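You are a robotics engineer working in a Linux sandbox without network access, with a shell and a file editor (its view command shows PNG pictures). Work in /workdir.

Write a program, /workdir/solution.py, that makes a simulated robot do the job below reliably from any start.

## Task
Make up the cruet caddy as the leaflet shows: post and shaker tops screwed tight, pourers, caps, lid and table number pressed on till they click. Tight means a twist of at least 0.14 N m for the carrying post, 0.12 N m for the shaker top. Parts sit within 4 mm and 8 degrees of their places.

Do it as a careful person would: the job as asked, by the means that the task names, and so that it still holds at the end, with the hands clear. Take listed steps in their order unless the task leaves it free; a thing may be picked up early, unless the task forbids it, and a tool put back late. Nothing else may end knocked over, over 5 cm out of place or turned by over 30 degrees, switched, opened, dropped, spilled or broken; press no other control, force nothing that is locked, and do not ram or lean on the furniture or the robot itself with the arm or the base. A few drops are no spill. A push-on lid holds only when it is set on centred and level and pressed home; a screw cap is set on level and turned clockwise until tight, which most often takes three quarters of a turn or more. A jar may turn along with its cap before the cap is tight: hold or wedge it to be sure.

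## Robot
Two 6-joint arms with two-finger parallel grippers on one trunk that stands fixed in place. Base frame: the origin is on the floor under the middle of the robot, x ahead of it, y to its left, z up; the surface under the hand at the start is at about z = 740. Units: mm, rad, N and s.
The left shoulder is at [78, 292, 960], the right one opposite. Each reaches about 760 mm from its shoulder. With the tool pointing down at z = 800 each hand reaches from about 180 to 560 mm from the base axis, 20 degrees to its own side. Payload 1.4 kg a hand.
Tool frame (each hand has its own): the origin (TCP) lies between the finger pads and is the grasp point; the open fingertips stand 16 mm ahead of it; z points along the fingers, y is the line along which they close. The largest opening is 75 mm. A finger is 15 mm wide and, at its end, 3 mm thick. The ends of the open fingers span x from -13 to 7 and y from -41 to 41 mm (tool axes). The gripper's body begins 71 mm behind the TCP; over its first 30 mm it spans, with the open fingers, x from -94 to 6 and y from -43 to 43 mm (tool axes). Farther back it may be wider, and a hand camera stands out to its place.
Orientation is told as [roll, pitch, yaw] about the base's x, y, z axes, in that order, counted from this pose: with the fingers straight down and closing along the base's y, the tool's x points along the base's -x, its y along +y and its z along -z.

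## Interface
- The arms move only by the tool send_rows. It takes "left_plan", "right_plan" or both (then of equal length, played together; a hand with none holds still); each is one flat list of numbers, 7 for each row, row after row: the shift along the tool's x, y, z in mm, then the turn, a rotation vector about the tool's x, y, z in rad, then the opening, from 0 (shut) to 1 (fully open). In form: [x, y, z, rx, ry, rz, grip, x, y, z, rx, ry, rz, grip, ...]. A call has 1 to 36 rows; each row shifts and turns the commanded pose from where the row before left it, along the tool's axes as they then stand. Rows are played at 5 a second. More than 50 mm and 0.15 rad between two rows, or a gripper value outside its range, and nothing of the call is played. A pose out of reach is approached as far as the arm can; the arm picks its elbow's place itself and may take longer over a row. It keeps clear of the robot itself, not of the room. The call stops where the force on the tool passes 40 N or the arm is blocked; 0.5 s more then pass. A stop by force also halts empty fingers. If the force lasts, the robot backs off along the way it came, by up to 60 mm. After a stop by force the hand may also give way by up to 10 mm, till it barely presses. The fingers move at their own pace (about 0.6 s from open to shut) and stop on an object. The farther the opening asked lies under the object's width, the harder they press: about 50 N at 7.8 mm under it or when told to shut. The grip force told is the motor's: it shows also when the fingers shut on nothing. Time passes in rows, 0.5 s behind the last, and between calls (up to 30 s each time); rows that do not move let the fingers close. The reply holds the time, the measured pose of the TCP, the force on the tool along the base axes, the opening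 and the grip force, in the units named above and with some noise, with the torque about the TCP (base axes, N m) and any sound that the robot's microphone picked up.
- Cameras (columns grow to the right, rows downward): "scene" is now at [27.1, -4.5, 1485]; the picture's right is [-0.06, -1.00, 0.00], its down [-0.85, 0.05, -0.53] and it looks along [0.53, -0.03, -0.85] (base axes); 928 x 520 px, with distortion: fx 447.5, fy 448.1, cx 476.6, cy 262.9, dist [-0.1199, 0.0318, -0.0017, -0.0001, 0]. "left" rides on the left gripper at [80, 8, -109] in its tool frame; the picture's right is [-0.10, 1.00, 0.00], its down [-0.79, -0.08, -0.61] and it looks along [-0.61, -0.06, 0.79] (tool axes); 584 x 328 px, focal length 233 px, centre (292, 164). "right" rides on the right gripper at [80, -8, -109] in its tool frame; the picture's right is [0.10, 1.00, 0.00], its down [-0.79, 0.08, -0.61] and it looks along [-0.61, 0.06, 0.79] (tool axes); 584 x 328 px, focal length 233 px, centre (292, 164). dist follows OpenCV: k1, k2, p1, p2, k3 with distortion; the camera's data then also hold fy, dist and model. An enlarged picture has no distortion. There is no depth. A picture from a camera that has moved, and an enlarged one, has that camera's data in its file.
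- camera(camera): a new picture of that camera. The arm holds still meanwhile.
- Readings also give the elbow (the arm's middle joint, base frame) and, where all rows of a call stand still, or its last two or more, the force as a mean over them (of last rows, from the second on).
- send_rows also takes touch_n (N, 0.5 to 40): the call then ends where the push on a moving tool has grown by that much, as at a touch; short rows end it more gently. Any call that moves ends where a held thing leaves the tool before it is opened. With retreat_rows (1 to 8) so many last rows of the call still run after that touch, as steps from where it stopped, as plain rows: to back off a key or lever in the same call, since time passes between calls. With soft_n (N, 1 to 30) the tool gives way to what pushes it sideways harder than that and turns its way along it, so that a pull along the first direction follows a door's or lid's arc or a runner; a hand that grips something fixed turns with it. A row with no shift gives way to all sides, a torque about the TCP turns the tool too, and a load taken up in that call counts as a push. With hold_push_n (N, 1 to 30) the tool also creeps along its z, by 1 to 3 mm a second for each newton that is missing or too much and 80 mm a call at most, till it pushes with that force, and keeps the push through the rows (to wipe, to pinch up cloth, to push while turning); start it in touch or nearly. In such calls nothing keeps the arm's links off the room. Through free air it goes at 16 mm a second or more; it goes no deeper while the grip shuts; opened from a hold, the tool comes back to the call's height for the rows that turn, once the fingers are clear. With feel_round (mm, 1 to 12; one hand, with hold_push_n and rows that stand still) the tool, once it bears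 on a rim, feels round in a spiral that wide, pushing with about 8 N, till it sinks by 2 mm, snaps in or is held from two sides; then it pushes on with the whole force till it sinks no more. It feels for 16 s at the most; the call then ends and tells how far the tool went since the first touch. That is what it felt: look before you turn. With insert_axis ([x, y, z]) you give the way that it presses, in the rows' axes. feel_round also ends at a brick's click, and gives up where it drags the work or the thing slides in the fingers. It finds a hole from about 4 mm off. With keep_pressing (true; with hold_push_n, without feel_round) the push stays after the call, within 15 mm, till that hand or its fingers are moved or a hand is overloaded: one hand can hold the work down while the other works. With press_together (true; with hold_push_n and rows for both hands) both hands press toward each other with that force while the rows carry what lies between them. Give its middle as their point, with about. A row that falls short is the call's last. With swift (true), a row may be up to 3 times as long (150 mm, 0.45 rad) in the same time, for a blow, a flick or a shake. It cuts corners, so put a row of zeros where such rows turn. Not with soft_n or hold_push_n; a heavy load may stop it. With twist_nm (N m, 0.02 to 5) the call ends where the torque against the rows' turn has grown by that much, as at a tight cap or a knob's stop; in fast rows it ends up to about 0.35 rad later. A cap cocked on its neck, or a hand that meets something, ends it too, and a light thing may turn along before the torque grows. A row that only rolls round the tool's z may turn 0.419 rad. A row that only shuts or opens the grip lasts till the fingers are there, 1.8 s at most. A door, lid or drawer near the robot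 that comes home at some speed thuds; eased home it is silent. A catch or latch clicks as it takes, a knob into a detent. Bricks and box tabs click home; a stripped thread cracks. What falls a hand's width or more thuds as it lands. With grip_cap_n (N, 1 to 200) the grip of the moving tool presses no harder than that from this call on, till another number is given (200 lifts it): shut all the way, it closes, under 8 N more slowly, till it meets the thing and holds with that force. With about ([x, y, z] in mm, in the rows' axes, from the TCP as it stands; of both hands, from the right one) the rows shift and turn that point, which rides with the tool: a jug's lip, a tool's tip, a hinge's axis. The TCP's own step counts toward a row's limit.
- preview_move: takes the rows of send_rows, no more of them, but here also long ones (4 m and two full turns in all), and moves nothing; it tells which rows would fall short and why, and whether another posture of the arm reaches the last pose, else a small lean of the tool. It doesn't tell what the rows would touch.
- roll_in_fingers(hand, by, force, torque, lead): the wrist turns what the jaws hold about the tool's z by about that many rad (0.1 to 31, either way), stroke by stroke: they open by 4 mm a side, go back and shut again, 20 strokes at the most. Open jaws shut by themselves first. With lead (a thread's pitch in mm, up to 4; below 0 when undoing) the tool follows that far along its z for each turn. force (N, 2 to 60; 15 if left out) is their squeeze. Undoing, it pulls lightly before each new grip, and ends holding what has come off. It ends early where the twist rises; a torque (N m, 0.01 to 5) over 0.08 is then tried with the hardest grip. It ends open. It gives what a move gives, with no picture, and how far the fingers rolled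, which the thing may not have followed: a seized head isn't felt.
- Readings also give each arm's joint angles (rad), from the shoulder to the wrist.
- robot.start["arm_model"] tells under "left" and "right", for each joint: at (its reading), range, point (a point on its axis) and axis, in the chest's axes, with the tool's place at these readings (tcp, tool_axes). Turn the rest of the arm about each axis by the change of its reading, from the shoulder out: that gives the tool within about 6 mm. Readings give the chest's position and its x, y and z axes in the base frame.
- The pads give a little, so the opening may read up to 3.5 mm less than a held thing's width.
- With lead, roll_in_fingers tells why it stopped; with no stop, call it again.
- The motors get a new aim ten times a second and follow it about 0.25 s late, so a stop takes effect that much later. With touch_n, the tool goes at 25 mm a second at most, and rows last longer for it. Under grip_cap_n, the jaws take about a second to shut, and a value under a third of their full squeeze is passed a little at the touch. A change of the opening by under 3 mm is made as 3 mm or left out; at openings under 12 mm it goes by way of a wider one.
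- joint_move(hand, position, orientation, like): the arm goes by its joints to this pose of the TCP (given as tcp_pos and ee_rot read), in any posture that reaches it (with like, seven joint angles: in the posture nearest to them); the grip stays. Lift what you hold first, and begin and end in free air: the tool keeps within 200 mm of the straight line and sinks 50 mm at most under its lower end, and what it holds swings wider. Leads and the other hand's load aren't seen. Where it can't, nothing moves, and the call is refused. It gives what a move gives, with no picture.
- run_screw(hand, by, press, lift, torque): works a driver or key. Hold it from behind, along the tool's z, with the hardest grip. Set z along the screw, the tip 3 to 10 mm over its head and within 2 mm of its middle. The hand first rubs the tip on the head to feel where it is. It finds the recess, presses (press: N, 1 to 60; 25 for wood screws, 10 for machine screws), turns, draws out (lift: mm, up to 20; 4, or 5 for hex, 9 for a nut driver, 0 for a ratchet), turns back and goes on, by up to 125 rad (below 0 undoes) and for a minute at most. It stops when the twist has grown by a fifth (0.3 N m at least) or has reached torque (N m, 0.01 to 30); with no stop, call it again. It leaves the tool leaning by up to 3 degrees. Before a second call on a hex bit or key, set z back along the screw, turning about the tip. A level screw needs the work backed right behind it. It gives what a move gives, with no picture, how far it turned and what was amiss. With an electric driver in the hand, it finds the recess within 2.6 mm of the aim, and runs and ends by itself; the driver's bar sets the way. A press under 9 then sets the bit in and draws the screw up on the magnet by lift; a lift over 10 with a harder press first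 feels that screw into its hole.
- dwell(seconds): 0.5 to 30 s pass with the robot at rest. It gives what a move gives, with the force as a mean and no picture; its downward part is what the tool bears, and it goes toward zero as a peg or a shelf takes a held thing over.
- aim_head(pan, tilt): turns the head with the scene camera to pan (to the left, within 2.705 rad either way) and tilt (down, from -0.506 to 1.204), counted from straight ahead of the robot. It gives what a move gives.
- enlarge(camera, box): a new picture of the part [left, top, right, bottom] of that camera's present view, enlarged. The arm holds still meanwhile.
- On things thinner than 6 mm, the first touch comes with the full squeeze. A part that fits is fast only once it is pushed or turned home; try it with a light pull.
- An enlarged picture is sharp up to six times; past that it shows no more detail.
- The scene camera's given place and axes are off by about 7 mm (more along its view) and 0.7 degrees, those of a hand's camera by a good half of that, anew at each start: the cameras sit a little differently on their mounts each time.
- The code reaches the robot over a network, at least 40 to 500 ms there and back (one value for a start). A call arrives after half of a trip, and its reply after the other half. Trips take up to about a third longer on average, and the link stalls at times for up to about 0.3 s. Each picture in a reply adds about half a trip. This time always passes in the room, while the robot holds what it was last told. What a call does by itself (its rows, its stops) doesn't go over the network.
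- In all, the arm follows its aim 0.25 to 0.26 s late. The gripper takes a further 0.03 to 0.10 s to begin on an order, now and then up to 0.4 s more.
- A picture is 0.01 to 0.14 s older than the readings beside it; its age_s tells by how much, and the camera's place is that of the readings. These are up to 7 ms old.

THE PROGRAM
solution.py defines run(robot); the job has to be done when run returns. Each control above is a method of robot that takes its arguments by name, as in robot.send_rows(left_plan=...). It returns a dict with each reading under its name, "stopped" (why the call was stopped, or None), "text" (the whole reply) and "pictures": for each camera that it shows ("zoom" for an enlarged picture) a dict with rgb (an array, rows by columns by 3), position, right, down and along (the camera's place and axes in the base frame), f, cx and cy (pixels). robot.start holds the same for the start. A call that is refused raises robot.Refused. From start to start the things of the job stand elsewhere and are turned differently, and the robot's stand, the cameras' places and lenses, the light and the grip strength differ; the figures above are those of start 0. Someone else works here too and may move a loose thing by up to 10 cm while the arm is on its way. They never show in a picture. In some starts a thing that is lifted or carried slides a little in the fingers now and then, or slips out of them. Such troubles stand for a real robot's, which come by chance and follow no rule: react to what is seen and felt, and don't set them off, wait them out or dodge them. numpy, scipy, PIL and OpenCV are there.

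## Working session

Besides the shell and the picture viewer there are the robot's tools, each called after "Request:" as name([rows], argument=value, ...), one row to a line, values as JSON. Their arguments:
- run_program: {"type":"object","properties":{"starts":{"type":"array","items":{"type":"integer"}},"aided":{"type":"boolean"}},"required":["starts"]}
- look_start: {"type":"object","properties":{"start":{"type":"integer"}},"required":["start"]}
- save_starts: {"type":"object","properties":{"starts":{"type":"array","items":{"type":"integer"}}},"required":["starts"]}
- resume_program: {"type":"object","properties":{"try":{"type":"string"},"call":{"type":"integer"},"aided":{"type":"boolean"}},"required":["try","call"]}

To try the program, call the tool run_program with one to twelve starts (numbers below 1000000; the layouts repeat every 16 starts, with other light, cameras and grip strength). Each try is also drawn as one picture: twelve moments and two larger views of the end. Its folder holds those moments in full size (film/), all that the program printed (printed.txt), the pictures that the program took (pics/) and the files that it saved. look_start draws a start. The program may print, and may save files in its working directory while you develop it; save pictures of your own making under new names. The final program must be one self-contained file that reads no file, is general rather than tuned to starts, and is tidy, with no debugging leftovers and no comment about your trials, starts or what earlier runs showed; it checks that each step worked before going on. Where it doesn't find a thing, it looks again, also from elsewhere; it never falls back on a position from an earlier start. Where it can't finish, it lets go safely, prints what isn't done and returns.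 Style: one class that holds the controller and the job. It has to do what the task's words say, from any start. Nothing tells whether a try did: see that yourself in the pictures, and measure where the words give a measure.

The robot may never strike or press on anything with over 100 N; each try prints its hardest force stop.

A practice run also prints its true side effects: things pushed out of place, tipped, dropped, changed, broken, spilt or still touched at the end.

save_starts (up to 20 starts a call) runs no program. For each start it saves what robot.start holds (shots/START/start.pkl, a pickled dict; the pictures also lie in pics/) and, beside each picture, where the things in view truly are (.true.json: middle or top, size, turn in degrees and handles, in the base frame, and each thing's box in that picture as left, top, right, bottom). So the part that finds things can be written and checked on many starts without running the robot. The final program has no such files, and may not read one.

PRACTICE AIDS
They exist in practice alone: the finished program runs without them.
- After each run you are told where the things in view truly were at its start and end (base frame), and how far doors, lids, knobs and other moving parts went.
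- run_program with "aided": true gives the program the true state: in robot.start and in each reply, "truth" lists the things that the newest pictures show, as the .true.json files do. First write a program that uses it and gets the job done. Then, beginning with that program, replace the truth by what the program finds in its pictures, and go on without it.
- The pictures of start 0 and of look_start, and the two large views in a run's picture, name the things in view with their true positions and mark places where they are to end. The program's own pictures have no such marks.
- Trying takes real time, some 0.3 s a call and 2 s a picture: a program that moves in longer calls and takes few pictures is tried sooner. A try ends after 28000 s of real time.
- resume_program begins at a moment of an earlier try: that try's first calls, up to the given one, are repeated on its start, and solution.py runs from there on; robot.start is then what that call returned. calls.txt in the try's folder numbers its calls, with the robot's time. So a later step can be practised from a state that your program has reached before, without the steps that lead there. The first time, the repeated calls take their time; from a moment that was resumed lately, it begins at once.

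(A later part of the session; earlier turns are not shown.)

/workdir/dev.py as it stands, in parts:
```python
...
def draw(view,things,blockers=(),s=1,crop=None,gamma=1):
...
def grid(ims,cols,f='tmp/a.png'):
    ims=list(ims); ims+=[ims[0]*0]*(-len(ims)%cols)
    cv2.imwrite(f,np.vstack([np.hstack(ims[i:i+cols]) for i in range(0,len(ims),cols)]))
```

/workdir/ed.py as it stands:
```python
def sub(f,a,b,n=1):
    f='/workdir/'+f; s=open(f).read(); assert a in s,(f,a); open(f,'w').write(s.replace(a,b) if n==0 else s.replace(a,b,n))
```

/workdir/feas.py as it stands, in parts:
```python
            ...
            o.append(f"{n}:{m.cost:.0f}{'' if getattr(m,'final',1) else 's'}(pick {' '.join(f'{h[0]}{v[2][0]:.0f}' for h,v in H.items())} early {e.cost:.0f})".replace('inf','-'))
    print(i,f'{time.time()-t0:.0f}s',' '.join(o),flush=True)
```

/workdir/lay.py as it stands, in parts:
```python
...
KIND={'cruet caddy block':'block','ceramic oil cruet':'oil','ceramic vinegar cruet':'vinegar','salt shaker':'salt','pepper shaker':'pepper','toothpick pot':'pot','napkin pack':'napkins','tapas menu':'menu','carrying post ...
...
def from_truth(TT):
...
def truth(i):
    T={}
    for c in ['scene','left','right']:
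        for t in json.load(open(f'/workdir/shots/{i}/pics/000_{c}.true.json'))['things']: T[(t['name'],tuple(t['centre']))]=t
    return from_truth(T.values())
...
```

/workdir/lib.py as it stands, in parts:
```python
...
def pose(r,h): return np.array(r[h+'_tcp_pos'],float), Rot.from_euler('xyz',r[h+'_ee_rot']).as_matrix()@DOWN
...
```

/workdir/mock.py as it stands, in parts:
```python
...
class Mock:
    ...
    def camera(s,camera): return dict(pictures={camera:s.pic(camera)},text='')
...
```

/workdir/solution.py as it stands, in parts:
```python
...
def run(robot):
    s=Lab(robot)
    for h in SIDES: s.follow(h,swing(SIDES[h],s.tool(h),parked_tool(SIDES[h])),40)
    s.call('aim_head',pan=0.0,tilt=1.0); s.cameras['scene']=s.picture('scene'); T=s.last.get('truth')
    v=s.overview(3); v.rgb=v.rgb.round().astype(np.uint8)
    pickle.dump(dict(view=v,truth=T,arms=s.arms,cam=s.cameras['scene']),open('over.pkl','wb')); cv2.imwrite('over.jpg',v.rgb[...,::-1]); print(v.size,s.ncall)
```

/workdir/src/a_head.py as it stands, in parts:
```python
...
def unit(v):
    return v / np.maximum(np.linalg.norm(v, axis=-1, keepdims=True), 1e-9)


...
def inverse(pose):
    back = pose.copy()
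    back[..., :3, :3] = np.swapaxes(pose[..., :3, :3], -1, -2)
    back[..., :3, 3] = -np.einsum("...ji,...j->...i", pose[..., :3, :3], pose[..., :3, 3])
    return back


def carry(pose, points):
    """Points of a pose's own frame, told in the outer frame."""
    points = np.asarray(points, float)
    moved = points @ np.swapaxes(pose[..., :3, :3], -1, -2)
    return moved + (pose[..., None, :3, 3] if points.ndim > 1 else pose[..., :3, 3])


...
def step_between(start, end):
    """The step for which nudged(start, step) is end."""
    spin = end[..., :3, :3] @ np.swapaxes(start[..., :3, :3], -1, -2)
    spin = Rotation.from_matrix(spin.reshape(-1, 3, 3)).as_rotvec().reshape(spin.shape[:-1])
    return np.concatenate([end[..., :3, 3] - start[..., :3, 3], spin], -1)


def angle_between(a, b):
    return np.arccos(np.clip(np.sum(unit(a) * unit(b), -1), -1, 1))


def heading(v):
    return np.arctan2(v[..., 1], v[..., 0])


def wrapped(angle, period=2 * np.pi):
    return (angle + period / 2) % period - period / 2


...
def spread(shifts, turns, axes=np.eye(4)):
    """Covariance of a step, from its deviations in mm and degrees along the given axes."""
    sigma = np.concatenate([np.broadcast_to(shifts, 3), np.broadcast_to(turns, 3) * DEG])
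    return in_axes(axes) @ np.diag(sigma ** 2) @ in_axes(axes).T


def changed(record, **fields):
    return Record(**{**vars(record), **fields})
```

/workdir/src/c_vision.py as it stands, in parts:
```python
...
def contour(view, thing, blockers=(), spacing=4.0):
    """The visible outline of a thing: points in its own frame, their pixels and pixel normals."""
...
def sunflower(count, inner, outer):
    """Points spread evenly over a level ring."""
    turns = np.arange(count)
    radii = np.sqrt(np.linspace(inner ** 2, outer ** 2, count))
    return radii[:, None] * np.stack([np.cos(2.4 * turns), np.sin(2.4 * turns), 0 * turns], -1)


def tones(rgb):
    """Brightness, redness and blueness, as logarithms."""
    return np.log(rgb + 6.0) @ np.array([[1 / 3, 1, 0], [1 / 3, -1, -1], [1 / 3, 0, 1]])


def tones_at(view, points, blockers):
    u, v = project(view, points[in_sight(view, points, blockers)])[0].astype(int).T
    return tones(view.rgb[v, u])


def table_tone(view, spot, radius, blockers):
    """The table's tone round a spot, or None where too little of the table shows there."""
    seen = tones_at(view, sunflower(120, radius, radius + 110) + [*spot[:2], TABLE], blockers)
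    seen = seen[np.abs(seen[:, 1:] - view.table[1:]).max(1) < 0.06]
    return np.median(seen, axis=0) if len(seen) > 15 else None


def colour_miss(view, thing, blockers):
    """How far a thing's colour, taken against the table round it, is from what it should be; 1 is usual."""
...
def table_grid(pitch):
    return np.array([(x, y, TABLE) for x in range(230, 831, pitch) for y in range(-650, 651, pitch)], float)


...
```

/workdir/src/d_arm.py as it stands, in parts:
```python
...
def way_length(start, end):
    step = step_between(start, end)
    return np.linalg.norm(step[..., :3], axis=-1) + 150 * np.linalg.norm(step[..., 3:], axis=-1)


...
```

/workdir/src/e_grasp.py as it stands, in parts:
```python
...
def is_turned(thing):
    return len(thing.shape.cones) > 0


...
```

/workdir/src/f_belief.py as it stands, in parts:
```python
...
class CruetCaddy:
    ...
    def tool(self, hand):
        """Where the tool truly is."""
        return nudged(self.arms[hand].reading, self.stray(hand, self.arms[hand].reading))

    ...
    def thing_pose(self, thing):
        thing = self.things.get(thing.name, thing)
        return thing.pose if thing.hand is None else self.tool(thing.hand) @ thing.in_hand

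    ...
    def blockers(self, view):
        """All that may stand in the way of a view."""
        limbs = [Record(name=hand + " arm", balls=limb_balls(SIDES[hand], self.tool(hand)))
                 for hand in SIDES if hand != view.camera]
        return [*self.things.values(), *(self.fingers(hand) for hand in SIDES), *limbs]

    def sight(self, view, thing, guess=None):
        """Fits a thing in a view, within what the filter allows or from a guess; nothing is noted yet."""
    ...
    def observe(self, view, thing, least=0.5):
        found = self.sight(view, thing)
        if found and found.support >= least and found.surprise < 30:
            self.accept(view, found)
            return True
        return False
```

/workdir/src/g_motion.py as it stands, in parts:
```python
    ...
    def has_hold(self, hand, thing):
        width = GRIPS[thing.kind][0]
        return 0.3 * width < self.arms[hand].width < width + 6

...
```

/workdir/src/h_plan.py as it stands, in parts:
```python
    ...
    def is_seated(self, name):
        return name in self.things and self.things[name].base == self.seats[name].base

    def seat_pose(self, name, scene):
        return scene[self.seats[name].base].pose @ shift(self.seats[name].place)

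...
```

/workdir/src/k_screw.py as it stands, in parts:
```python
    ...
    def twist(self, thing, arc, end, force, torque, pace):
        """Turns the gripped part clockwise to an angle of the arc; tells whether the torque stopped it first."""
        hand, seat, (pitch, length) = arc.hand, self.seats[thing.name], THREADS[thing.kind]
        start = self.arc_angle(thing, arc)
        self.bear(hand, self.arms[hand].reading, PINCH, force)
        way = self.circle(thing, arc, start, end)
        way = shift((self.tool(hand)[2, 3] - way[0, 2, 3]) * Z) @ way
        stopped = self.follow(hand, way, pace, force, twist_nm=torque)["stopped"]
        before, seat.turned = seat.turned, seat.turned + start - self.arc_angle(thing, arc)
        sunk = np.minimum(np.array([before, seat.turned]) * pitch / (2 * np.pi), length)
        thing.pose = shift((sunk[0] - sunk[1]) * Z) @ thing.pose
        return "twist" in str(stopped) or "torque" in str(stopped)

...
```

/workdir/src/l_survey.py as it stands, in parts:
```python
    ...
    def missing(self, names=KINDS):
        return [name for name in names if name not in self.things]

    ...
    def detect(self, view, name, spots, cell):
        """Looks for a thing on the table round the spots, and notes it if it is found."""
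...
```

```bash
            else:
                self.put_down(thing, move.goal)
        raise Setback(f"the {name} did not get to its place")

    def free_hands(self):
        """Sets down whatever is held, opens the fingers and parks both hands."""
        for hand, arm in self.arms.items():
            thing = arm.held
            self.ease(hand)
            if thing:
                move = self.best_stopover(thing, self.holds(thing, self.things), self.things, self.things)
                self.put_down(thing, move.goal if move.cost < np.inf else thing.rest)
            self.set_opening(hand, arm.width + 10 * (arm.opening < arm.width))
            self.park(hand)

    def mount(self, name):
        """Does all for one part, trying again after a setback."""
        seat = self.seats[name]
        for attempt in range(6):
            try:
                if name not in self.things:
                    self.take_stock([name])
                if name in self.things and not self.is_seated(name):
                    self.bring(name)
                if self.is_seated(name) and not seat.done:
                    if KINDS[name] in THREADS:
                        self.screw(self.things[name])
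                    else:
                        self.press_home(self.things[name], gripped=attempt % 2 == 1)
            except (Setback, self.robot.Refused) as setback:
                print(f"{name}: {setback}")
                self.recover()
            if seat.done or name not in self.things and attempt > 0:
                return

    def recover(self):
        for _ in range(3):
            try:
                return self.free_hands()
            except (Setback, self.robot.Refused) as setback:
                print(setback)
                for hand in SIDES:
                    if way_length(self.tool(hand), parked_tool(SIDES[hand])) > 60:
                        self.glide(hand, shift(15 * Z) @ self.tool(hand) @ shift(-15 * Z), 6.0)

    def make_up(self):
        self.survey()
        for step in STEPS if "block" in self.things else ():
            for name in self.arrange(step):
                base = self.seats[name].base
                if base == "block" or self.seats[base].done:
                    self.mount(name)
        self.recover()
        undone = [name for name, seat in self.seats.items() if not seat.done]
        print("Not done: " + ", ".join(undone) if undone else "The caddy is made up.")


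EOF
cat > src/z_run.py <<'EOF'
def run(robot):
    CruetCaddy(robot).make_up()
EOF
cat > tmp/e.py <<'EOF'
from ed import sub
sub('src/b_table.py','''PRESSES = {"number": (20, 24.6, 0), "pourer": (16, 21.4, 13), "cap": (0, 18, 0), "lid": (20, 31, 0)}
''','''PRESSES = {"number": (20, 24.6, 0), "pourer": (16, 21.4, 13), "cap": (8, 18, 0), "lid": (20, 31, 0)}
# What stands at a fixed place on another thing at first.
PARTNERS = {"post": ("stand", (55, 0, 4)), "holder": ("menu", (0, 0, -4))}
# Where a part is tried, along the camera's line of sight and across it, till it goes in.
PECKS = (0, 0), (0, 0), (1.6, 0), (-1.6, 0), (0, 1.3), (0, -1.3), (3, 0), (-3, 0)

''')
sub('src/f_belief.py','LOCAL_STRAY = spread(1.0, 0.25)\n','LOCAL_STRAY = spread(1.0, 0.25)\nBLOCK_SLIDE = spread([1, 1, 0], [0, 0, 0.4])\n')
sub('src/c_vision.py','''def unexplained(view''','''def likeness(view, found, blockers):
    """How well a fit stands for a thing on the bare table: by its edges, its colour and what is round it."""
    shown = found.seen / len(contour(view, found)[0])
    colour = np.clip(colour_miss(view, found, blockers) - 0.8, 0, 5) * (0.03 if found.kind in ("pourer", "leaflet") else 0.15)
    middle = carry(found.pose, found.shape.middle) * [1, 1, 0] + TABLE * Z
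    around = tones_at(view, middle + sunflower(60, found.shape.radius, found.shape.radius + 20), [*blockers, found])
    bare = np.all(np.abs(around - view.table) < (0.9, 0.08, 0.08), axis=1)
    strange = max(0.75 - bare.mean(), 0) if len(bare) and found.kind != "leaflet" else 0
    return found.support - 0.003 * found.surprise - 0.3 * max(0.7 - shown, 0) - colour - 0.5 * strange


def table_grid(pitch):
    return np.array([(x, y, TABLE) for x in range(230, 831, pitch) for y in range(-650, 651, pitch)], float)


def unexplained(view''')
EOF
./py tmp/e.py; grep -h "stopped\|STOP" runs/0[123]*/printed.txt | cut -c1-170 | sed 's/#[0-9]*//' | sort | uniq -c | sort -rn | head -20; grep -h -i "twist\|torque" runs/01[678]*/printed.txt | cut -c1-260 | head -5
```

```text
      3     STOP send_rows stopped in row 7 (right hand): the force on the tool changed by as much as was asked; the commanded pose now lies on the row's line, as far along as
      3     STOP send_rows stopped in row 4 (left hand): the torque grew by the amount asked; the commanded pose is now the measured one
      2     STOP send_rows stopped in row 11 (left hand): the torque grew by the amount asked; the commanded pose is now the measured one
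      1 {'stopped': None, 'text': "right hand would fall short: row 1 (row 1: the arm would meet the robot's body; short by 67.0 mm and 0.0 rad; another posture of the arm reache
      1 {'stopped': 'stopped in row 5 (right hand): it sank and bears again, or is held from two sides; the commanded pose is now the measured one', 'clock': 306.2, 'right_tcp_po
      1 stopped in row 7 (right hand): the force on the tool changed by as much as was asked; the commanded pose now lies on the row's line, as far along as the tool got
      1 ['stopped', 'text', 'clock', 'left_tcp_pos', 'left_ee_rot', 'left_force', 'left_mean force', 'left_torque', 'left_width', 'left_grip_force', 'left_joint angles', 'left_el
      1    tw 0.7 at[  0.5   8.1 151.2] F[1.4, -0.1, 2.8] M[-0.17, -0.03, 0.02] w26.5 g49.5 stopped in row 13 (left hand): the torque grew by the amount asked; the commanded 
      1    tw 0.45 at[  0.1   7.6 152.8] F[0.7, 0.4, 2.2] M[-0.15, -0.29, -0.05] w26.9 g50.0 stopped in row 4 (left hand): the torque grew by the amount asked; the commanded 
      1    tw 0.3 at[ -0.7   6.8 155.2] F[3.4, -0.7, 2.7] M[-0.12, -0.25, 0.03] w26.5 g50.1 stopped in row 8 (left hand): the torque grew by the amount asked; the commanded p
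      1    tw 0.2 at[ -0.4   7.1 158. ] F[1.3, -0.2, 3.7] M[0.01, -0.21, -0.04] w26.5 g50.0 stopped in row 4 (left hand): the torque grew by the amount asked; the commanded p
      1    tw 0.15 at[ -0.8   6.4 159.1] F[4.6, -1.7, 4.7] M[0.0, -0.13, -0.09] w26.5 g50.1 stopped in row 4 (left hand): the torque grew by the amount asked; the commanded p
      1    touch at[ 1.4  8.1 33.4] F[-2.8, -2.4, -1.2] M[0.13, -0.13, -0.01] w26.7 g49.8 stopped in row 10 (right hand): the force on the tool changed by as much as was asked
      1    touch at[ 0.8  7.1 30.9] F[-2.1, -2.6, 0.8] M[0.15, -0.1, -0.01] w26.7 g50.0 stopped in row 10 (right hand): the force on the tool changed by as much as was asked; 
      1    touch at[ 0.6  8.6 33. ] F[-1.6, -0.2, 1.6] M[0.14, -0.16, 0.0] w26.7 g49.7 stopped in row 10 (right hand): the force on the tool changed by as much as was asked; t
      1    touch at[ -0.9   8.2 184.3] F[2.3, 1.2, 1.2] M[-0.03, 0.01, 0.01] w0.0 g37.4 stopped in row 1 (right hand): the force on the tool changed by as much as was asked; 
      1    touch at[  1.5  10.6 184.4] F[-3.4, -5.8, -1.9] M[0.0, -0.01, -0.01] w30.7 g49.9 stopped in row 3 (right hand): the force on the tool changed by as much as was ask
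      1    stroke [0.01, -0.17] at[ -0.4   7.2 159.5] F[4.0, -1.5, 4.2] M[-0.11, -0.1, -0.17] w26.5 g50.0 stopped in row 9 (left hand): the torque grew by the amount asked; t
      1    felt at[  3.6   7.7 164.6] F[-6.3, -6.5, 0.6] M[0.16, -0.22, -0.03] w30.7 g49.9 the right tool went since the first touch: [-0.4, -1.6, -11.1] | heard: snap | stop
      1    down at[-22.7 222.2  -0.3] F[-0.7, -0.5, 0.4] M[0.01, 0.05, 0.01] w47.9 g49.9 stopped in row 6 (left hand): the force on the tool changed by as much as was asked
   #134 STOP send_rows stopped in row 9 (left hand): the torque grew by the amount asked; the commanded pose is now the measured one
  #134 stroke [0.01, -0.17] at[ -0.4   7.2 159.5] F[4.0, -1.5, 4.2] M[-0.11, -0.1, -0.17] w26.5 g50.0 stopped in row 9 (left hand): the torque grew by the amount asked; the commanded pose is now the measured one
['stopped', 'text', 'clock', 'left_tcp_pos', 'left_ee_rot', 'left_force', 'left_mean force', 'left_torque', 'left_width', 'left_grip_force', 'left_joint angles', 'left_elbow', 'right_tcp_pos', 'right_ee_rot', 'right_force', 'right_mean force', 'right_torque', 
   #137 STOP send_rows stopped in row 4 (left hand): the torque grew by the amount asked; the commanded pose is now the measured one
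  #137 tw 0.15 at[ -0.8   6.4 159.1] F[4.6, -1.7, 4.7] M[0.0, -0.13, -0.09] w26.5 g50.1 stopped in row 4 (left hand): the torque grew by the amount asked; the commanded pose is now the measured one
```

```bash
cd /workdir; cp lab.py bak/lab_a.py; ./py - <<'EOF' 2>/dev/null || true
EOF
cat > tmp/e.py <<'EOF'
from ed import sub
sub('src/k_screw.py','return "twist" in str(stopped) or "torque" in str(stopped)','return "torque" in str(stopped)')
EOF
./py tmp/e.py
cat > lab.py <<'EOF'
from lay import *
import os,functools,traceback,builtins
def quiet(x): return np.array2string(np.asarray(x,float),precision=1,suppress_small=True,separator=' ',max_line_width=200).replace('  ',' ').replace('[ ','[')
def tilt(T): return round(np.degrees(np.arccos(np.clip(-T[2,2],-1,1))))
class Lab(CruetCaddy):
    """logs to log.txt (lines starting with '.' are fits), states to st/N.pkl, checkpoints to ck/NAME.pkl"""
    def __init__(s,robot):
        super().__init__(robot); s.ncall=0; s.begin(robot)
    def begin(s,robot):
        s.robot=robot; s.last=robot.start; s.t0=time.time(); os.makedirs('st',exist_ok=True); os.makedirs('ck',exist_ok=True); open('log.txt','w')
    def log(s,*a):
        with open('log.txt','a') as f: print(*a,file=f)
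    def call(s,control,**k):
        r=super().call(control,**k); s.last={**s.last,**r}; s.ncall+=1
        if r.get('stopped') and 'amount asked' not in r['stopped']: s.log(f'  #{s.ncall} STOP',r['stopped'][:150])
        if r.get('heard'): s.log(f'  #{s.ncall} heard',r['heard'])
        return r
    def state(s): return {k:v for k,v in s.__dict__.items() if k not in('robot','last','t0')}
    def picture(s,camera,points=None,most=6.0):
        v=super().picture(camera,points,most)
        if not os.environ.get('MOCK'):
            d=s.state(); d.update(view=changed(v,rgb=cv2.imencode('.jpg',v.rgb.astype(np.uint8),[1,97,cv2.IMWRITE_JPEG_SAMPLING_FACTOR,0x111111])[1],levels={}),truth=s.last.get('truth'),doubt=s.doubt.astype(np.float32),
                cameras={c:changed(x,rgb=None,levels={}) for c,x in s.cameras.items()}); pickle.dump(d,open(f'st/{s.ncall}.pkl','wb'))
        return v
    def overview(s,zoom):
        v=super().overview(zoom); d=s.state(); d.update(view=changed(v,rgb=cv2.imencode('.jpg',v.rgb.astype(np.uint8),[1,97,cv2.IMWRITE_JPEG_SAMPLING_FACTOR,0x111111])[1],levels={}),truth=s.last.get('truth'),cameras={c:changed(x,rgb=None,levels={}) for c,x in s.cameras.items()})
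        pickle.dump(d,open(f'st/{s.ncall}.pkl','wb')); return v
    def accept(s,view,f):
        d=step_between(s.thing_pose(f),f.pose); s.log(f'. #{s.ncall} {view.camera[0]} {f.name}: n{f.seen} sup {f.support:.2f} sur {f.surprise:.0f} size {getattr(f,"size","-")} d{quiet(d*[1,1,1,57,57,57])}'); super().accept(view,f)
    def locate(s,view,thing,sizes=(0,3,12)):
        p=thing.pose; r=super().locate(view,thing,sizes); d=way_length(p,thing.pose)
        if r is False: f=s.sight(view,thing); s.log(f'  #{s.ncall} {view.camera[0]} NOT SEEN {thing.name}',f and f'n{f.seen} sup {f.support:.2f} sur {f.surprise:.0f}')
        elif r is None: s.log(f'. #{s.ncall} {view.camera[0]} hidden {thing.name}')
        elif d>20: s.log(f'  #{s.ncall} {view.camera[0]} MOVED {thing.name}',quiet(step_between(p,thing.pose)*[1,1,1,57,57,57]))
        return r
    def weigh_ends(s,view,t): a=t.lead; p=t.pose; super().weigh_ends(view,t); s.log(f'. #{s.ncall} {view.camera[0]} lead {t.name} {a:.2f}->{t.lead:.2f}','FLIP'*bool(p[:3,2]@t.pose[:3,2]<0))
    def tru(s,name):
        if name not in s.things: return ''
        t=s.things[name]; m=carry(t.pose,t.shape.height/2*Z)
        C=[x for x in s.last.get('truth') or [] if KIND.get(x['name'])==t.kind]
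        if not C: return ''
        x=min(C,key=lambda x:np.linalg.norm(m-x['centre'])); return f"true-est{quiet(x['centre']-m)} tilt {x['tilt']}"
    def rel(s,t): o=inverse(s.seat_pose(t.name,s.things))@t.pose; return f'off{quiet(o[:3,3])} {np.degrees(np.arccos(min(o[2,2],1))):.0f}deg'
    def scan(s,view,spots,cell):
        a=s.missing(); super().scan(view,spots,cell); s.log(f'  #{s.ncall} scan {view.camera}: found',[n for n in a if n in s.things] if len(a)<12 else 'most','missing',s.missing())
    def best_move(s,name,scene):
        m=super().best_move(name,scene)
        if scene is s.things: s.log(f'  #{s.ncall} move {name} cost {m.cost:.1f}',m.cost<np.inf and f"{m.hand} {'final' if m.final else 'stop '+quiet(m.goal[:2,3])}",'' if m.cost==np.inf or m.pick is None else f'from{quiet(scene[name].pose[:2,3])} tilt {tilt(scene[name].pose@m.pick)}')
        return m
    def grip(s,h,t):
        try: super().grip(h,t)
        finally: t.name in SEATS and s.is_seated(t.name) and s.has_hold(h,t) or s.log(f'  #{s.ncall} grip w{s.arms[h].width}')
    def lower(s,h,target,point,steered):
        r=super().lower(h,target,point,steered); t=s.arms[h].held; s.log(f'  #{s.ncall} lowered left {r:.1f} F{s.last[h+"_force"]}',s.rel(t) if t and steered else '',f'tilt {tilt(s.tool(h))}'); return r
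    def bear(s,h,rest,point,force):
        r=super().bear(h,rest,point,force); s.peak=max(getattr(s,'peak',0),r[h+'_force'][2]); return r
    def press(s,h,point,most):
        s.peak=0; a=s.tool(h); super().press(h,point,most); s.log(f'  #{s.ncall} pressed {most}: peak {s.peak} went{quiet(carry(s.tool(h),point)-carry(a,point))}')
    def twist(s,t,arc,end,force,torque,pace):
        r=super().twist(t,arc,end,force,torque,pace); s.log(f'  #{s.ncall} twist {torque} f{np.linalg.norm(force):.0f} to {np.degrees(s.seats[t.name].turned):.0f}','TIGHT'*r,f'M{s.last[arc.hand+"_torque"][2]} F{s.last[arc.hand+"_force"]}'); return r
    def best_arc(s,t):
        a=super().best_arc(t); s.log(f'  #{s.ncall} arc {a.hand} {np.degrees(a.start-a.end):.0f}deg tilt {tilt(a.grasp)}'); return a
    def inspect(s,t,h):
        try: super().inspect(t,h)
        finally: s.log(f'  #{s.ncall} inspected',s.rel(t),s.tru(t.name))
    def recover(s): e=sys.exc_info()[1]; s.log(f'  #{s.ncall} RECOVER',e); super().recover()
    def mount(s,name):
        if not os.environ.get('MOCK'): s.call('dwell',seconds=.5); pickle.dump(s.state(),open(f'ck/{name}.pkl','wb'))
        s.log(f'== {name} #{s.ncall} clock {s.last["clock"]:.0f} real {time.time()-s.t0:.0f}'); super().mount(name); s.seats[name].done or s.log('  FAILED',name)
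    @classmethod
    def resume(cls,robot,run,name):
        s=object.__new__(cls); s.__dict__.update(pickle.load(open(rundir(run)+f'/ck/{name}.pkl','rb'))); s.begin(robot); s.survey=lambda:None; s.state=lambda:{k:v for k,v in Lab.state(s).items() if k not in('survey','state','mount')}
        m=s.mount; s.mount=lambda n: s.seats[n].done or m(n); return s
def rundir(run):
    a,*b=run.split('_'); return glob.glob(f'/workdir/runs/{a}_start{b[0] if b else "*"}')[0]
def load(run,n):
    d=pickle.load(open(rundir(run)+f'/st/{n}.pkl','rb')); s=object.__new__(CruetCaddy); s.__dict__.update(d); s.doubt=s.doubt.astype(float); v=s.view; v.rgb=cv2.imdecode(v.rgb,1).astype(np.float32); return s,v
def over(i):
    d=pickle.load(open(glob.glob(f'/workdir/runs/*_start{i}/over.pkl')[-1],'rb')); v=d['view']; v.rgb=v.rgb.astype(np.float32); v.levels={}
    s=object.__new__(CruetCaddy); from mock import Mock; s.__init__(Mock(i%16)); s.arms=d['arms']; s.cameras['scene']=d['cam']
    T=truth(i%16); T.update({n:t for n,t in from_truth(d['truth'] or []).items() if ' ' not in n or n not in T}); return s,v,T
EOF
cat > show.py <<'EOF'
"""show.py RUN[_START] n:thing,thing ... overlays fits (or with prefix ~ the prior belief) on logged picture n"""
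from lab import *
ims=[]
for a in sys.argv[2:]:
    n,*names=a.split(':'); s,v=load(sys.argv[1],n); names=[x.replace('_',' ') for x in names[0].split(',')] if names and names[0] else []; F=[]
    for nm in names:
        if nm[0]=='~': F.append(s.things[nm[1:]]); continue
        f=s.sight(v,s.things[nm])
        if f: F.append(f); print(n,nm,f.seen,round(f.support,2),round(f.surprise,1),quiet(step_between(s.things[nm].pose,f.pose)*[1,1,1,57,57,57]))
    k=float(os.environ.get('K',1)); im=draw(v,F,s.blockers(v),s=k*584/v.size[0],gamma=.75)
    ims.append(cv2.resize(im if v.camera=='scene' else im[::-1,::-1],(int(584*k),int(328*k))))
grid(ims,min(len(ims),int(os.environ.get('C',2))))
EOF
cat > tmp/t.py <<'EOF'
from lab import *
for i in map(int,sys.argv[1:]):
    s,v,T=over(i); t0=time.time(); W={}
    import dev
    def lk(view,f,b,old=dev.likeness): w=old(view,f,b); W.setdefault(f.name,[]).append((w,*f.pose[:2,3])); return w
    dev.likeness=lk
    s.scan(v,table_grid(100),100); dev.likeness=lk.__defaults__[0]; o=[]
    for n,k in KINDS.items():
        C=[t for t in T.values() if t.kind==k]; e=''; ok=n in s.things
        if ok and C:
            t=s.things[n]; u=min(C,key=lambda c:np.linalg.norm(c.pose[:3,3]-t.pose[:3,3])); d=np.linalg.norm(carry(u.pose,u.shape.middle)-carry(t.pose,t.shape.middle))
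            a=angle_between(u.pose[:3,2],t.pose[:3,2]) if is_turned(t) else abs(wrapped(heading(u.pose[:3,0])-heading(t.pose[:3,0]),np.pi if k in('menu','napkins','holder') else 2*np.pi))
            e=f'ERR{d:.0f}/{a/DEG:.0f}' if d>33 or a>.12 else ''
        D=sorted(W.get(n,[]),reverse=True); far=[x[0] for x in D if np.hypot(x[1]-D[0][1],x[2]-D[0][2])>55]
        if not ok or e or D and D[0][0]<.68 or far and far[0]>.45 and ' 1' not in n: o.append(f"{n}{'' if ok else '-MISS'}:{D[0][0] if D else 0:.2f}/{far[0] if far else 0:.2f}{e}".replace('0.','.'))
    print(i,f'{time.time()-t0:.0f}s',' '.join(o),flush=True)
EOF
(./py tmp/t.py 17 18 19 37 > tmp/f1.txt 2>&1 &  ./py tmp/t.py 22 23 26 30 > tmp/f2.txt 2>&1; wait); cat tmp/f1.txt tmp/f2.txt
```

```text
17 79s leaflet:.87/.49 pourer 2:.67/.15ERR14/91 cap 2:.77/.46
18 78s lid:.83/.45 leaflet:.92/.80 salt:.88/.48 pourer 1:.61/.57 pourer 2:.58/.00 cap 2-MISS:.37/.27
19 67s leaflet:.82/.79 salt:.86/.48 napkins:.58/.35ERR764/45 number:.84/.50 pourer 1:.61/.42 pourer 2-MISS:.40/.22 top 1:.77/.73ERR273/0 cap 1:.89/.84ERR3/179
37 72s pepper:.80/.46 leaflet:.89/.49 salt:.82/.51 number:.86/.48 pourer 1:.67/.65 pourer 2:.65/.22 cap 2:.76/.49
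22 77s leaflet:.72/.62 number:.87/.55 pourer 2:.61/.31 cap 2:.89/.37ERR2/179
23 68s leaflet:.87/.55 stand:.91/.45 salt:.89/.49 napkins:.82/.73 number:.67/.30 top 2-MISS:.31/.23 cap 2-MISS:.33/.31
26 72s leaflet:.91/.57 salt:.89/.47 napkins:.81/.56 pourer 1:.56/.27 pourer 2-MISS:.29/.23
30 73s leaflet:.79/.61 salt:.87/.48 pourer 2:.56/.13
```

```bash
cd /workdir; cat > tmp/e.py <<'EOF'
from lab import *
s,v,T=over(19); s.scan(v,table_grid(100),100)
print(s.things['napkins'].pose[:3,3],T['napkins'].pose[:3,3])
im=draw(v,list(s.things.values()),s=1); cv2.imwrite('tmp/a.png',cv2.resize(im,None,fx=.55,fy=.55,interpolation=cv2.INTER_AREA))
EOF
./py tmp/e.py
```

```text
[ 646.65 -708.86  740.  ] [639.  55. 740.]
```

View /workdir/tmp/a.png

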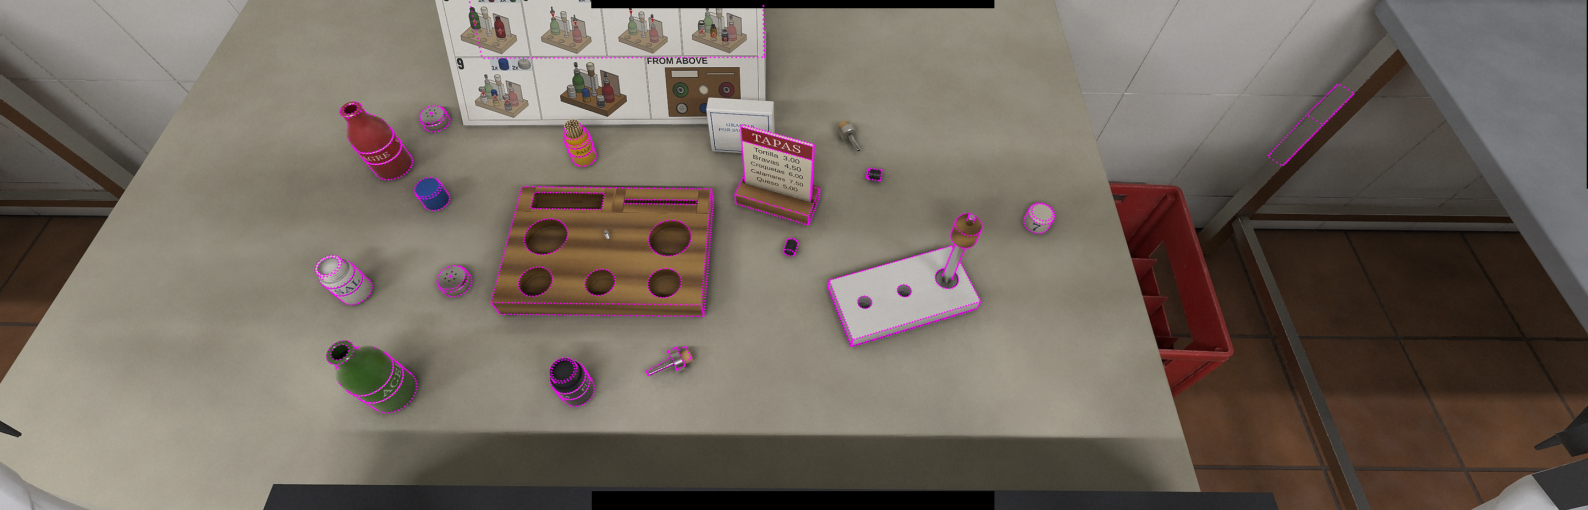

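```bash
cd /workdir; cat > tmp/e.py <<'EOF'
from lab import *
ims=[]
for i in (19,18,26,30,37,17):
    s,v,T=over(i)
    s.put('block',T['block'].pose,spread(.3,.1)); s.observe(v,s.things['block'])
    for n in ('oil','vinegar','stand','salt'): s.put(n,T[n].pose,spread([1,1,.1],.1)); s.observe(v,s.things[n])
    for n in ('pourer 1','pourer 2'):
        if n not in T: continue
        t=s.put(n,T[n].pose,spread([3,3,.1],[.05,.05,6])); f=s.sight(v,t)
        t=s.put(n,T[n].pose,spread([3,3,1],[5,5,6])); g=s.sight(v,t)
        print(i,n,f.seen,round(f.support,2),round(g.support,2),round(np.degrees(np.arcsin(g.pose[2,2])),1),T[n].pose[:3,3])
        ims+=[draw(v,[changed(f,pose=f.pose)],s=3,crop=(260,220))]
grid(ims,6)
EOF
./py tmp/e.py
```

```text
19 pourer 1 85 0.6 0.6 0.6 [329.85  99.71 751.  ]
19 pourer 2 76 0.68 0.68 -0.0 [674.24 -83.13 751.  ]
18 pourer 1 86 0.57 0.58 -1.0 [ 460.95 -104.43  751.  ]
18 pourer 2 81 0.61 0.64 -2.3 [ 469.56 -357.25  751.  ]
26 pourer 1 85 0.64 0.67 -2.8 [502.23 -62.12 751.  ]
26 pourer 2 81 0.45 0.51 -2.3 [695.11 -93.36 751.  ]
30 pourer 1 91 0.7 0.69 -0.4 [ 333.81 -276.76  751.  ]
30 pourer 2 95 0.63 0.67 -6.0 [438.25 -88.7  751.  ]
37 pourer 1 93 0.66 0.66 -2.0 [ 312.06 -107.43  751.  ]
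37 pourer 2 87 0.67 0.69 -1.8 [ 438.8  -126.17  751.  ]
17 pourer 1 49 0.41 0.35 2.6 [ 487.56 -397.25  751.  ]
17 pourer 2 99 0.69 0.7 -1.3 [ 350.64 -176.    751.  ]
```

View /workdir/tmp/a.png

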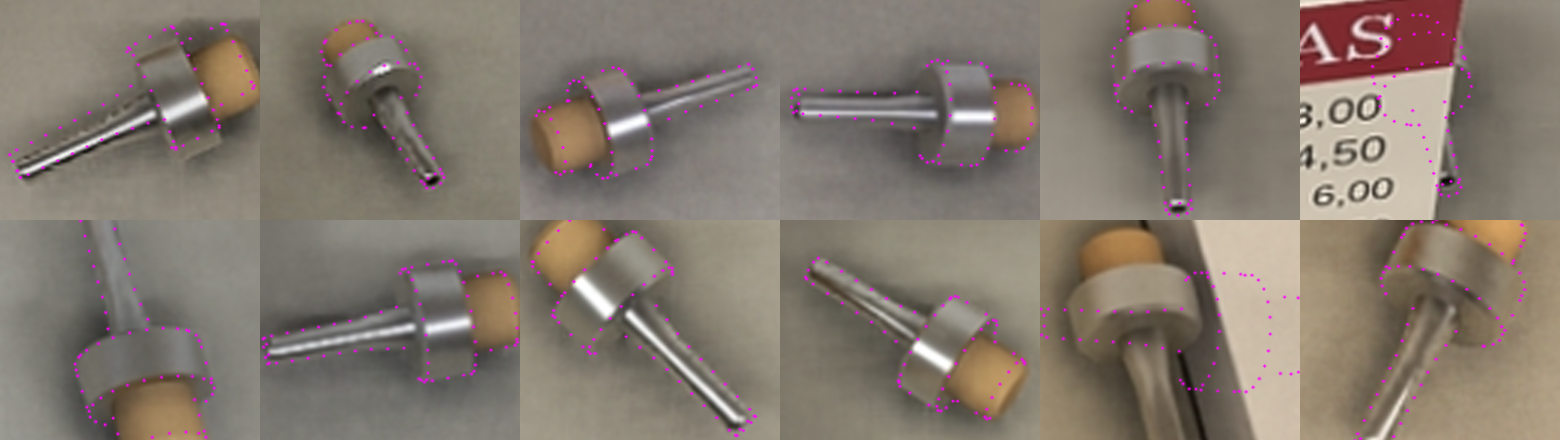

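```bash
cd /workdir; cat > tmp/e.py <<'EOF'
from ed import sub
s=open('src/c_vision.py').read(); a=s.index('def likeness('); b=s.index('def table_grid')
s=s[:a]+'''def bare_share(view, thing, blockers):
    """How much of the ground round a thing, or before the leaflet, has the table's colour."""
    if thing.kind == "leaflet":
        middles = carry(thing.pose, np.outer(np.linspace(-190, 190, 8), X)) - 14 * unit(thing.pose[:3, 1] * [1, 1, 0])
    else:
        middles = carry(thing.pose, thing.shape.middle) + SPINS[::4, :3, 0] * (thing.shape.radius + 10)
    patches = [tones_at(view, [*middle[:2], TABLE] + sunflower(16, 0, 9), [*blockers, thing]) for middle in middles]
    bare = [np.all(np.abs(np.median(patch, axis=0) - view.table) < (0.9, 0.04, 0.04)) for patch in patches if len(patch) > 5]
    return np.mean(bare) if bare else 1.0


def likeness(view, found, blockers):
    """How well a fit stands for a thing on the table: by its edges, its colour and what is round it."""
    shown = found.seen / len(contour(view, found)[0])
    colour = np.clip(colour_miss(view, found, blockers) - 0.8, 0, 5) * (0.03 if found.kind in ("pourer", "leaflet") else 0.15)
    return (found.support - 0.003 * found.surprise - 0.3 * max(0.7 - shown, 0) - colour
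            - 0.5 * max(0.7 - bare_share(view, found, blockers), 0))


'''+s[b:]
s=s.replace('''    return tones(view.rgb[v, u])''','''    return tones(np.mean([view.rgb[v + down, u + right] for down in (-1, 0) for right in (-1, 0)], axis=0))''')
s=s.replace("view.table[1:]).max(1) < 0.06]","view.table[1:]).max(1) < 0.045]")
open('src/c_vision.py','w').write(s)
sub('tmp/t.py',"if not ok or e or","if k=='leaflet': o.append(quiet(s.things[n].pose[:2,3]))\n        if not ok or e or")
EOF
./py tmp/e.py; (./py tmp/t.py 17 18 19 37 > tmp/f1.txt 2>&1 &  ./py tmp/t.py 22 23 26 30 > tmp/f2.txt 2>&1; wait); cat tmp/f1.txt tmp/f2.txt
```

```text
17 72s [696.7 46.7] pourer 1:.70/.69ERR14/91 cap 2:.77/.46
18 74s lid:.83/.45 [773.3 -11.7] leaflet:.92/.65 salt:.88/.48 pourer 1:.61/.57 pourer 2:.58/.00 cap 2-MISS:.27/.27
19 62s menu:.79/.51 [926.4 -107.9] leaflet:.78/.75 salt:.85/.48 napkins-MISS:.48/.25 number:.84/.50 pourer 1:.65/.37 pourer 2-MISS:.37/.25 top 1:.77/.73ERR273/0 cap 1:.89/.84ERR3/179
37 64s pepper:.80/.46 [723.8 36.4] leaflet:.89/.49 salt:.84/.49 number:.86/.48 pourer 1:.67/.65 pourer 2:.65/.24
22 72s [740.5 133.9] leaflet:.72/.62 number:.87/.55 pourer 2:.61/.23 cap 1:.89/.89ERR2/179
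23 66s [710. -211.] leaflet:.70/.55 salt:.90/.49 napkins:.81/.51 number:.67/.17 pourer 2:.68/.24 top 2-MISS:.29/.20 cap 2-MISS:.33/.31
26 68s [768.2 45.7] leaflet:.91/.63 salt:.89/.47 pourer 1:.57/.13 pourer 2-MISS:.16/.14 top 2:.68/.29
30 65s [723.9 23.3] leaflet:.65/.60 salt:.87/.48 pourer 2:.57/.15
```

```bash
cd /workdir; cat > tmp/e.py <<'EOF'
from lab import *
import dev
old=dev.likeness; ims=[]
for i in (19,23,30,22):
    s,v,T=over(i); R=[]
    s.put('block',T['block'].pose,spread(.3,.1)); s.observe(v,s.things['block'])
    for n in ('oil','vinegar','pot','pepper','menu'): s.put(n,T[n].pose,spread([1,1,.1],.1)); s.observe(v,s.things[n])
    def lk(view,f,b): w=old(view,f,b); R.append((w,f,b)); return w
    dev.likeness=lk; sp=table_grid(100); v.table=np.median(tones_at(v,(sp[:,None]+sunflower(12,0,50)).reshape(-1,3),s.blockers(v)),axis=0); s.detect(v,'leaflet',sp,100); print(i,v.table)
    for w,f,b in sorted(R,key=lambda x:-x[0])[:3]:
        m=carry(f.pose,np.outer(np.linspace(-190,190,8),X))-14*unit(f.pose[:3,1]*[1,1,0]); P=[tones_at(v,[*x[:2],TABLE]+sunflower(16,0,9),[*b,f]) for x in m]; P=np.array([np.median(p,0)-v.table for p in P if len(p)>5])
        print(f'  {w:.2f} sup {f.support:.2f} n{f.seen}',quiet(f.pose[:2,3]),round(np.degrees(heading(f.pose[:3,0]))),'bri',(P[:,0]*100).round().astype(int),'red',(P[:,1]*100).round().astype(int),'blu',(P[:,2]*100).round().astype(int))
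    im=draw(v,[s.things['leaflet']],s=1)[:300,800:2100]; ims.append(cv2.resize(im,None,fx=.6,fy=.6,interpolation=cv2.INTER_AREA))
grid(ims,2)
EOF
./py tmp/e.py
```

```text
19 [ 4.89  0.04 -0.11]
  0.78 sup 0.94 n71 [931.5 -124.2] -89 bri [ 41 -16  -3  -2   3   5   7   8] red [-3  0  0 -1 -1 -1 -1 -1] blu [ 8 -2 -1 -2 -1  0  0  1]
  0.75 sup 0.94 n70 [929. -10.2] -89 bri [ 41  18  41 -17  -3  -2   3   5] red [-3 -2 -2  0  0 -1 -1 -1] blu [ 9  8  9 -2 -1 -2  0  0]
  0.58 sup 0.58 n136 [678.8 237.2] -90 bri [-10  -3  -9 -25  -9  -5  -7] red [ 1  0  0  1  1  0 -2] blu [ 0  0 -1 -1 -2 -1  8]
23 [ 5.26  0.05 -0.17]
  0.69 sup 0.72 n133 [713.9 -218.5] -83 bri [-10  -6  -8  -7 -11 -11  -9  -7] red [1 0 0 0 1 0 0 0] blu [-1  0  0  0  0  0  0  0]
  0.68 sup 0.72 n133 [714. -218.5] -83 bri [-10  -6  -8  -7 -11 -11  -9  -7] red [1 0 0 0 1 0 0 0] blu [-1  0  0  0  0  0  0  0]
  0.64 sup 0.64 n132 [714.5 -218.7] -83 bri [-10  -6  -8  -7 -11 -11  -9  -8] red [1 0 0 0 0 0 0 0] blu [-1  0  0  0  0  0  0 -1]
30 [ 4.96  0.01 -0.06]
  0.91 sup 0.93 n107 [730.3 20.5] -95 bri [-10 -19 -17 -18 -18 -12 -23 -31] red [0 1 0 1 0 0 0 0] blu [ 0  0  0 -1  0  0  0 -1]
  0.89 sup 0.93 n108 [730.4 20.4] -95 bri [-10 -19 -17 -18 -18 -13 -23 -31] red [0 1 0 1 0 0 0 0] blu [ 0  0  0 -1  0  0 -1 -1]
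  0.56 sup 0.57 n126 [741.5 179.7] -95 bri [  1   1   2  -9 -15 -14 -14 -15] red [0 0 0 0 1 0 0 1] blu [ 0  0  0  0  0  0 -1  0]
22 [ 5.22  0.12 -0.19]
  0.95 sup 0.95 n111 [748.6 130.9] -98 bri [-13 -13 -13 -15 -16 -15 -17 -30] red [1 0 0 0 0 0 0 2] blu [-2 -2 -2 -2 -2 -2 -2 -4]
  0.92 sup 0.95 n111 [748.6 130.9] -98 bri [-13 -13 -13 -15 -16 -15 -17 -30] red [1 0 0 0 0 0 0 2] blu [-2 -2 -2 -2 -2 -2 -2 -4]
  0.63 sup 0.63 n126 [765.4 265.9] -97 bri [  5   5  -4  -9 -10 -11 -15 -14] red [0 0 0 0 0 0 0 0] blu [ 0  0 -1 -1 -1 -1 -2 -2]
```

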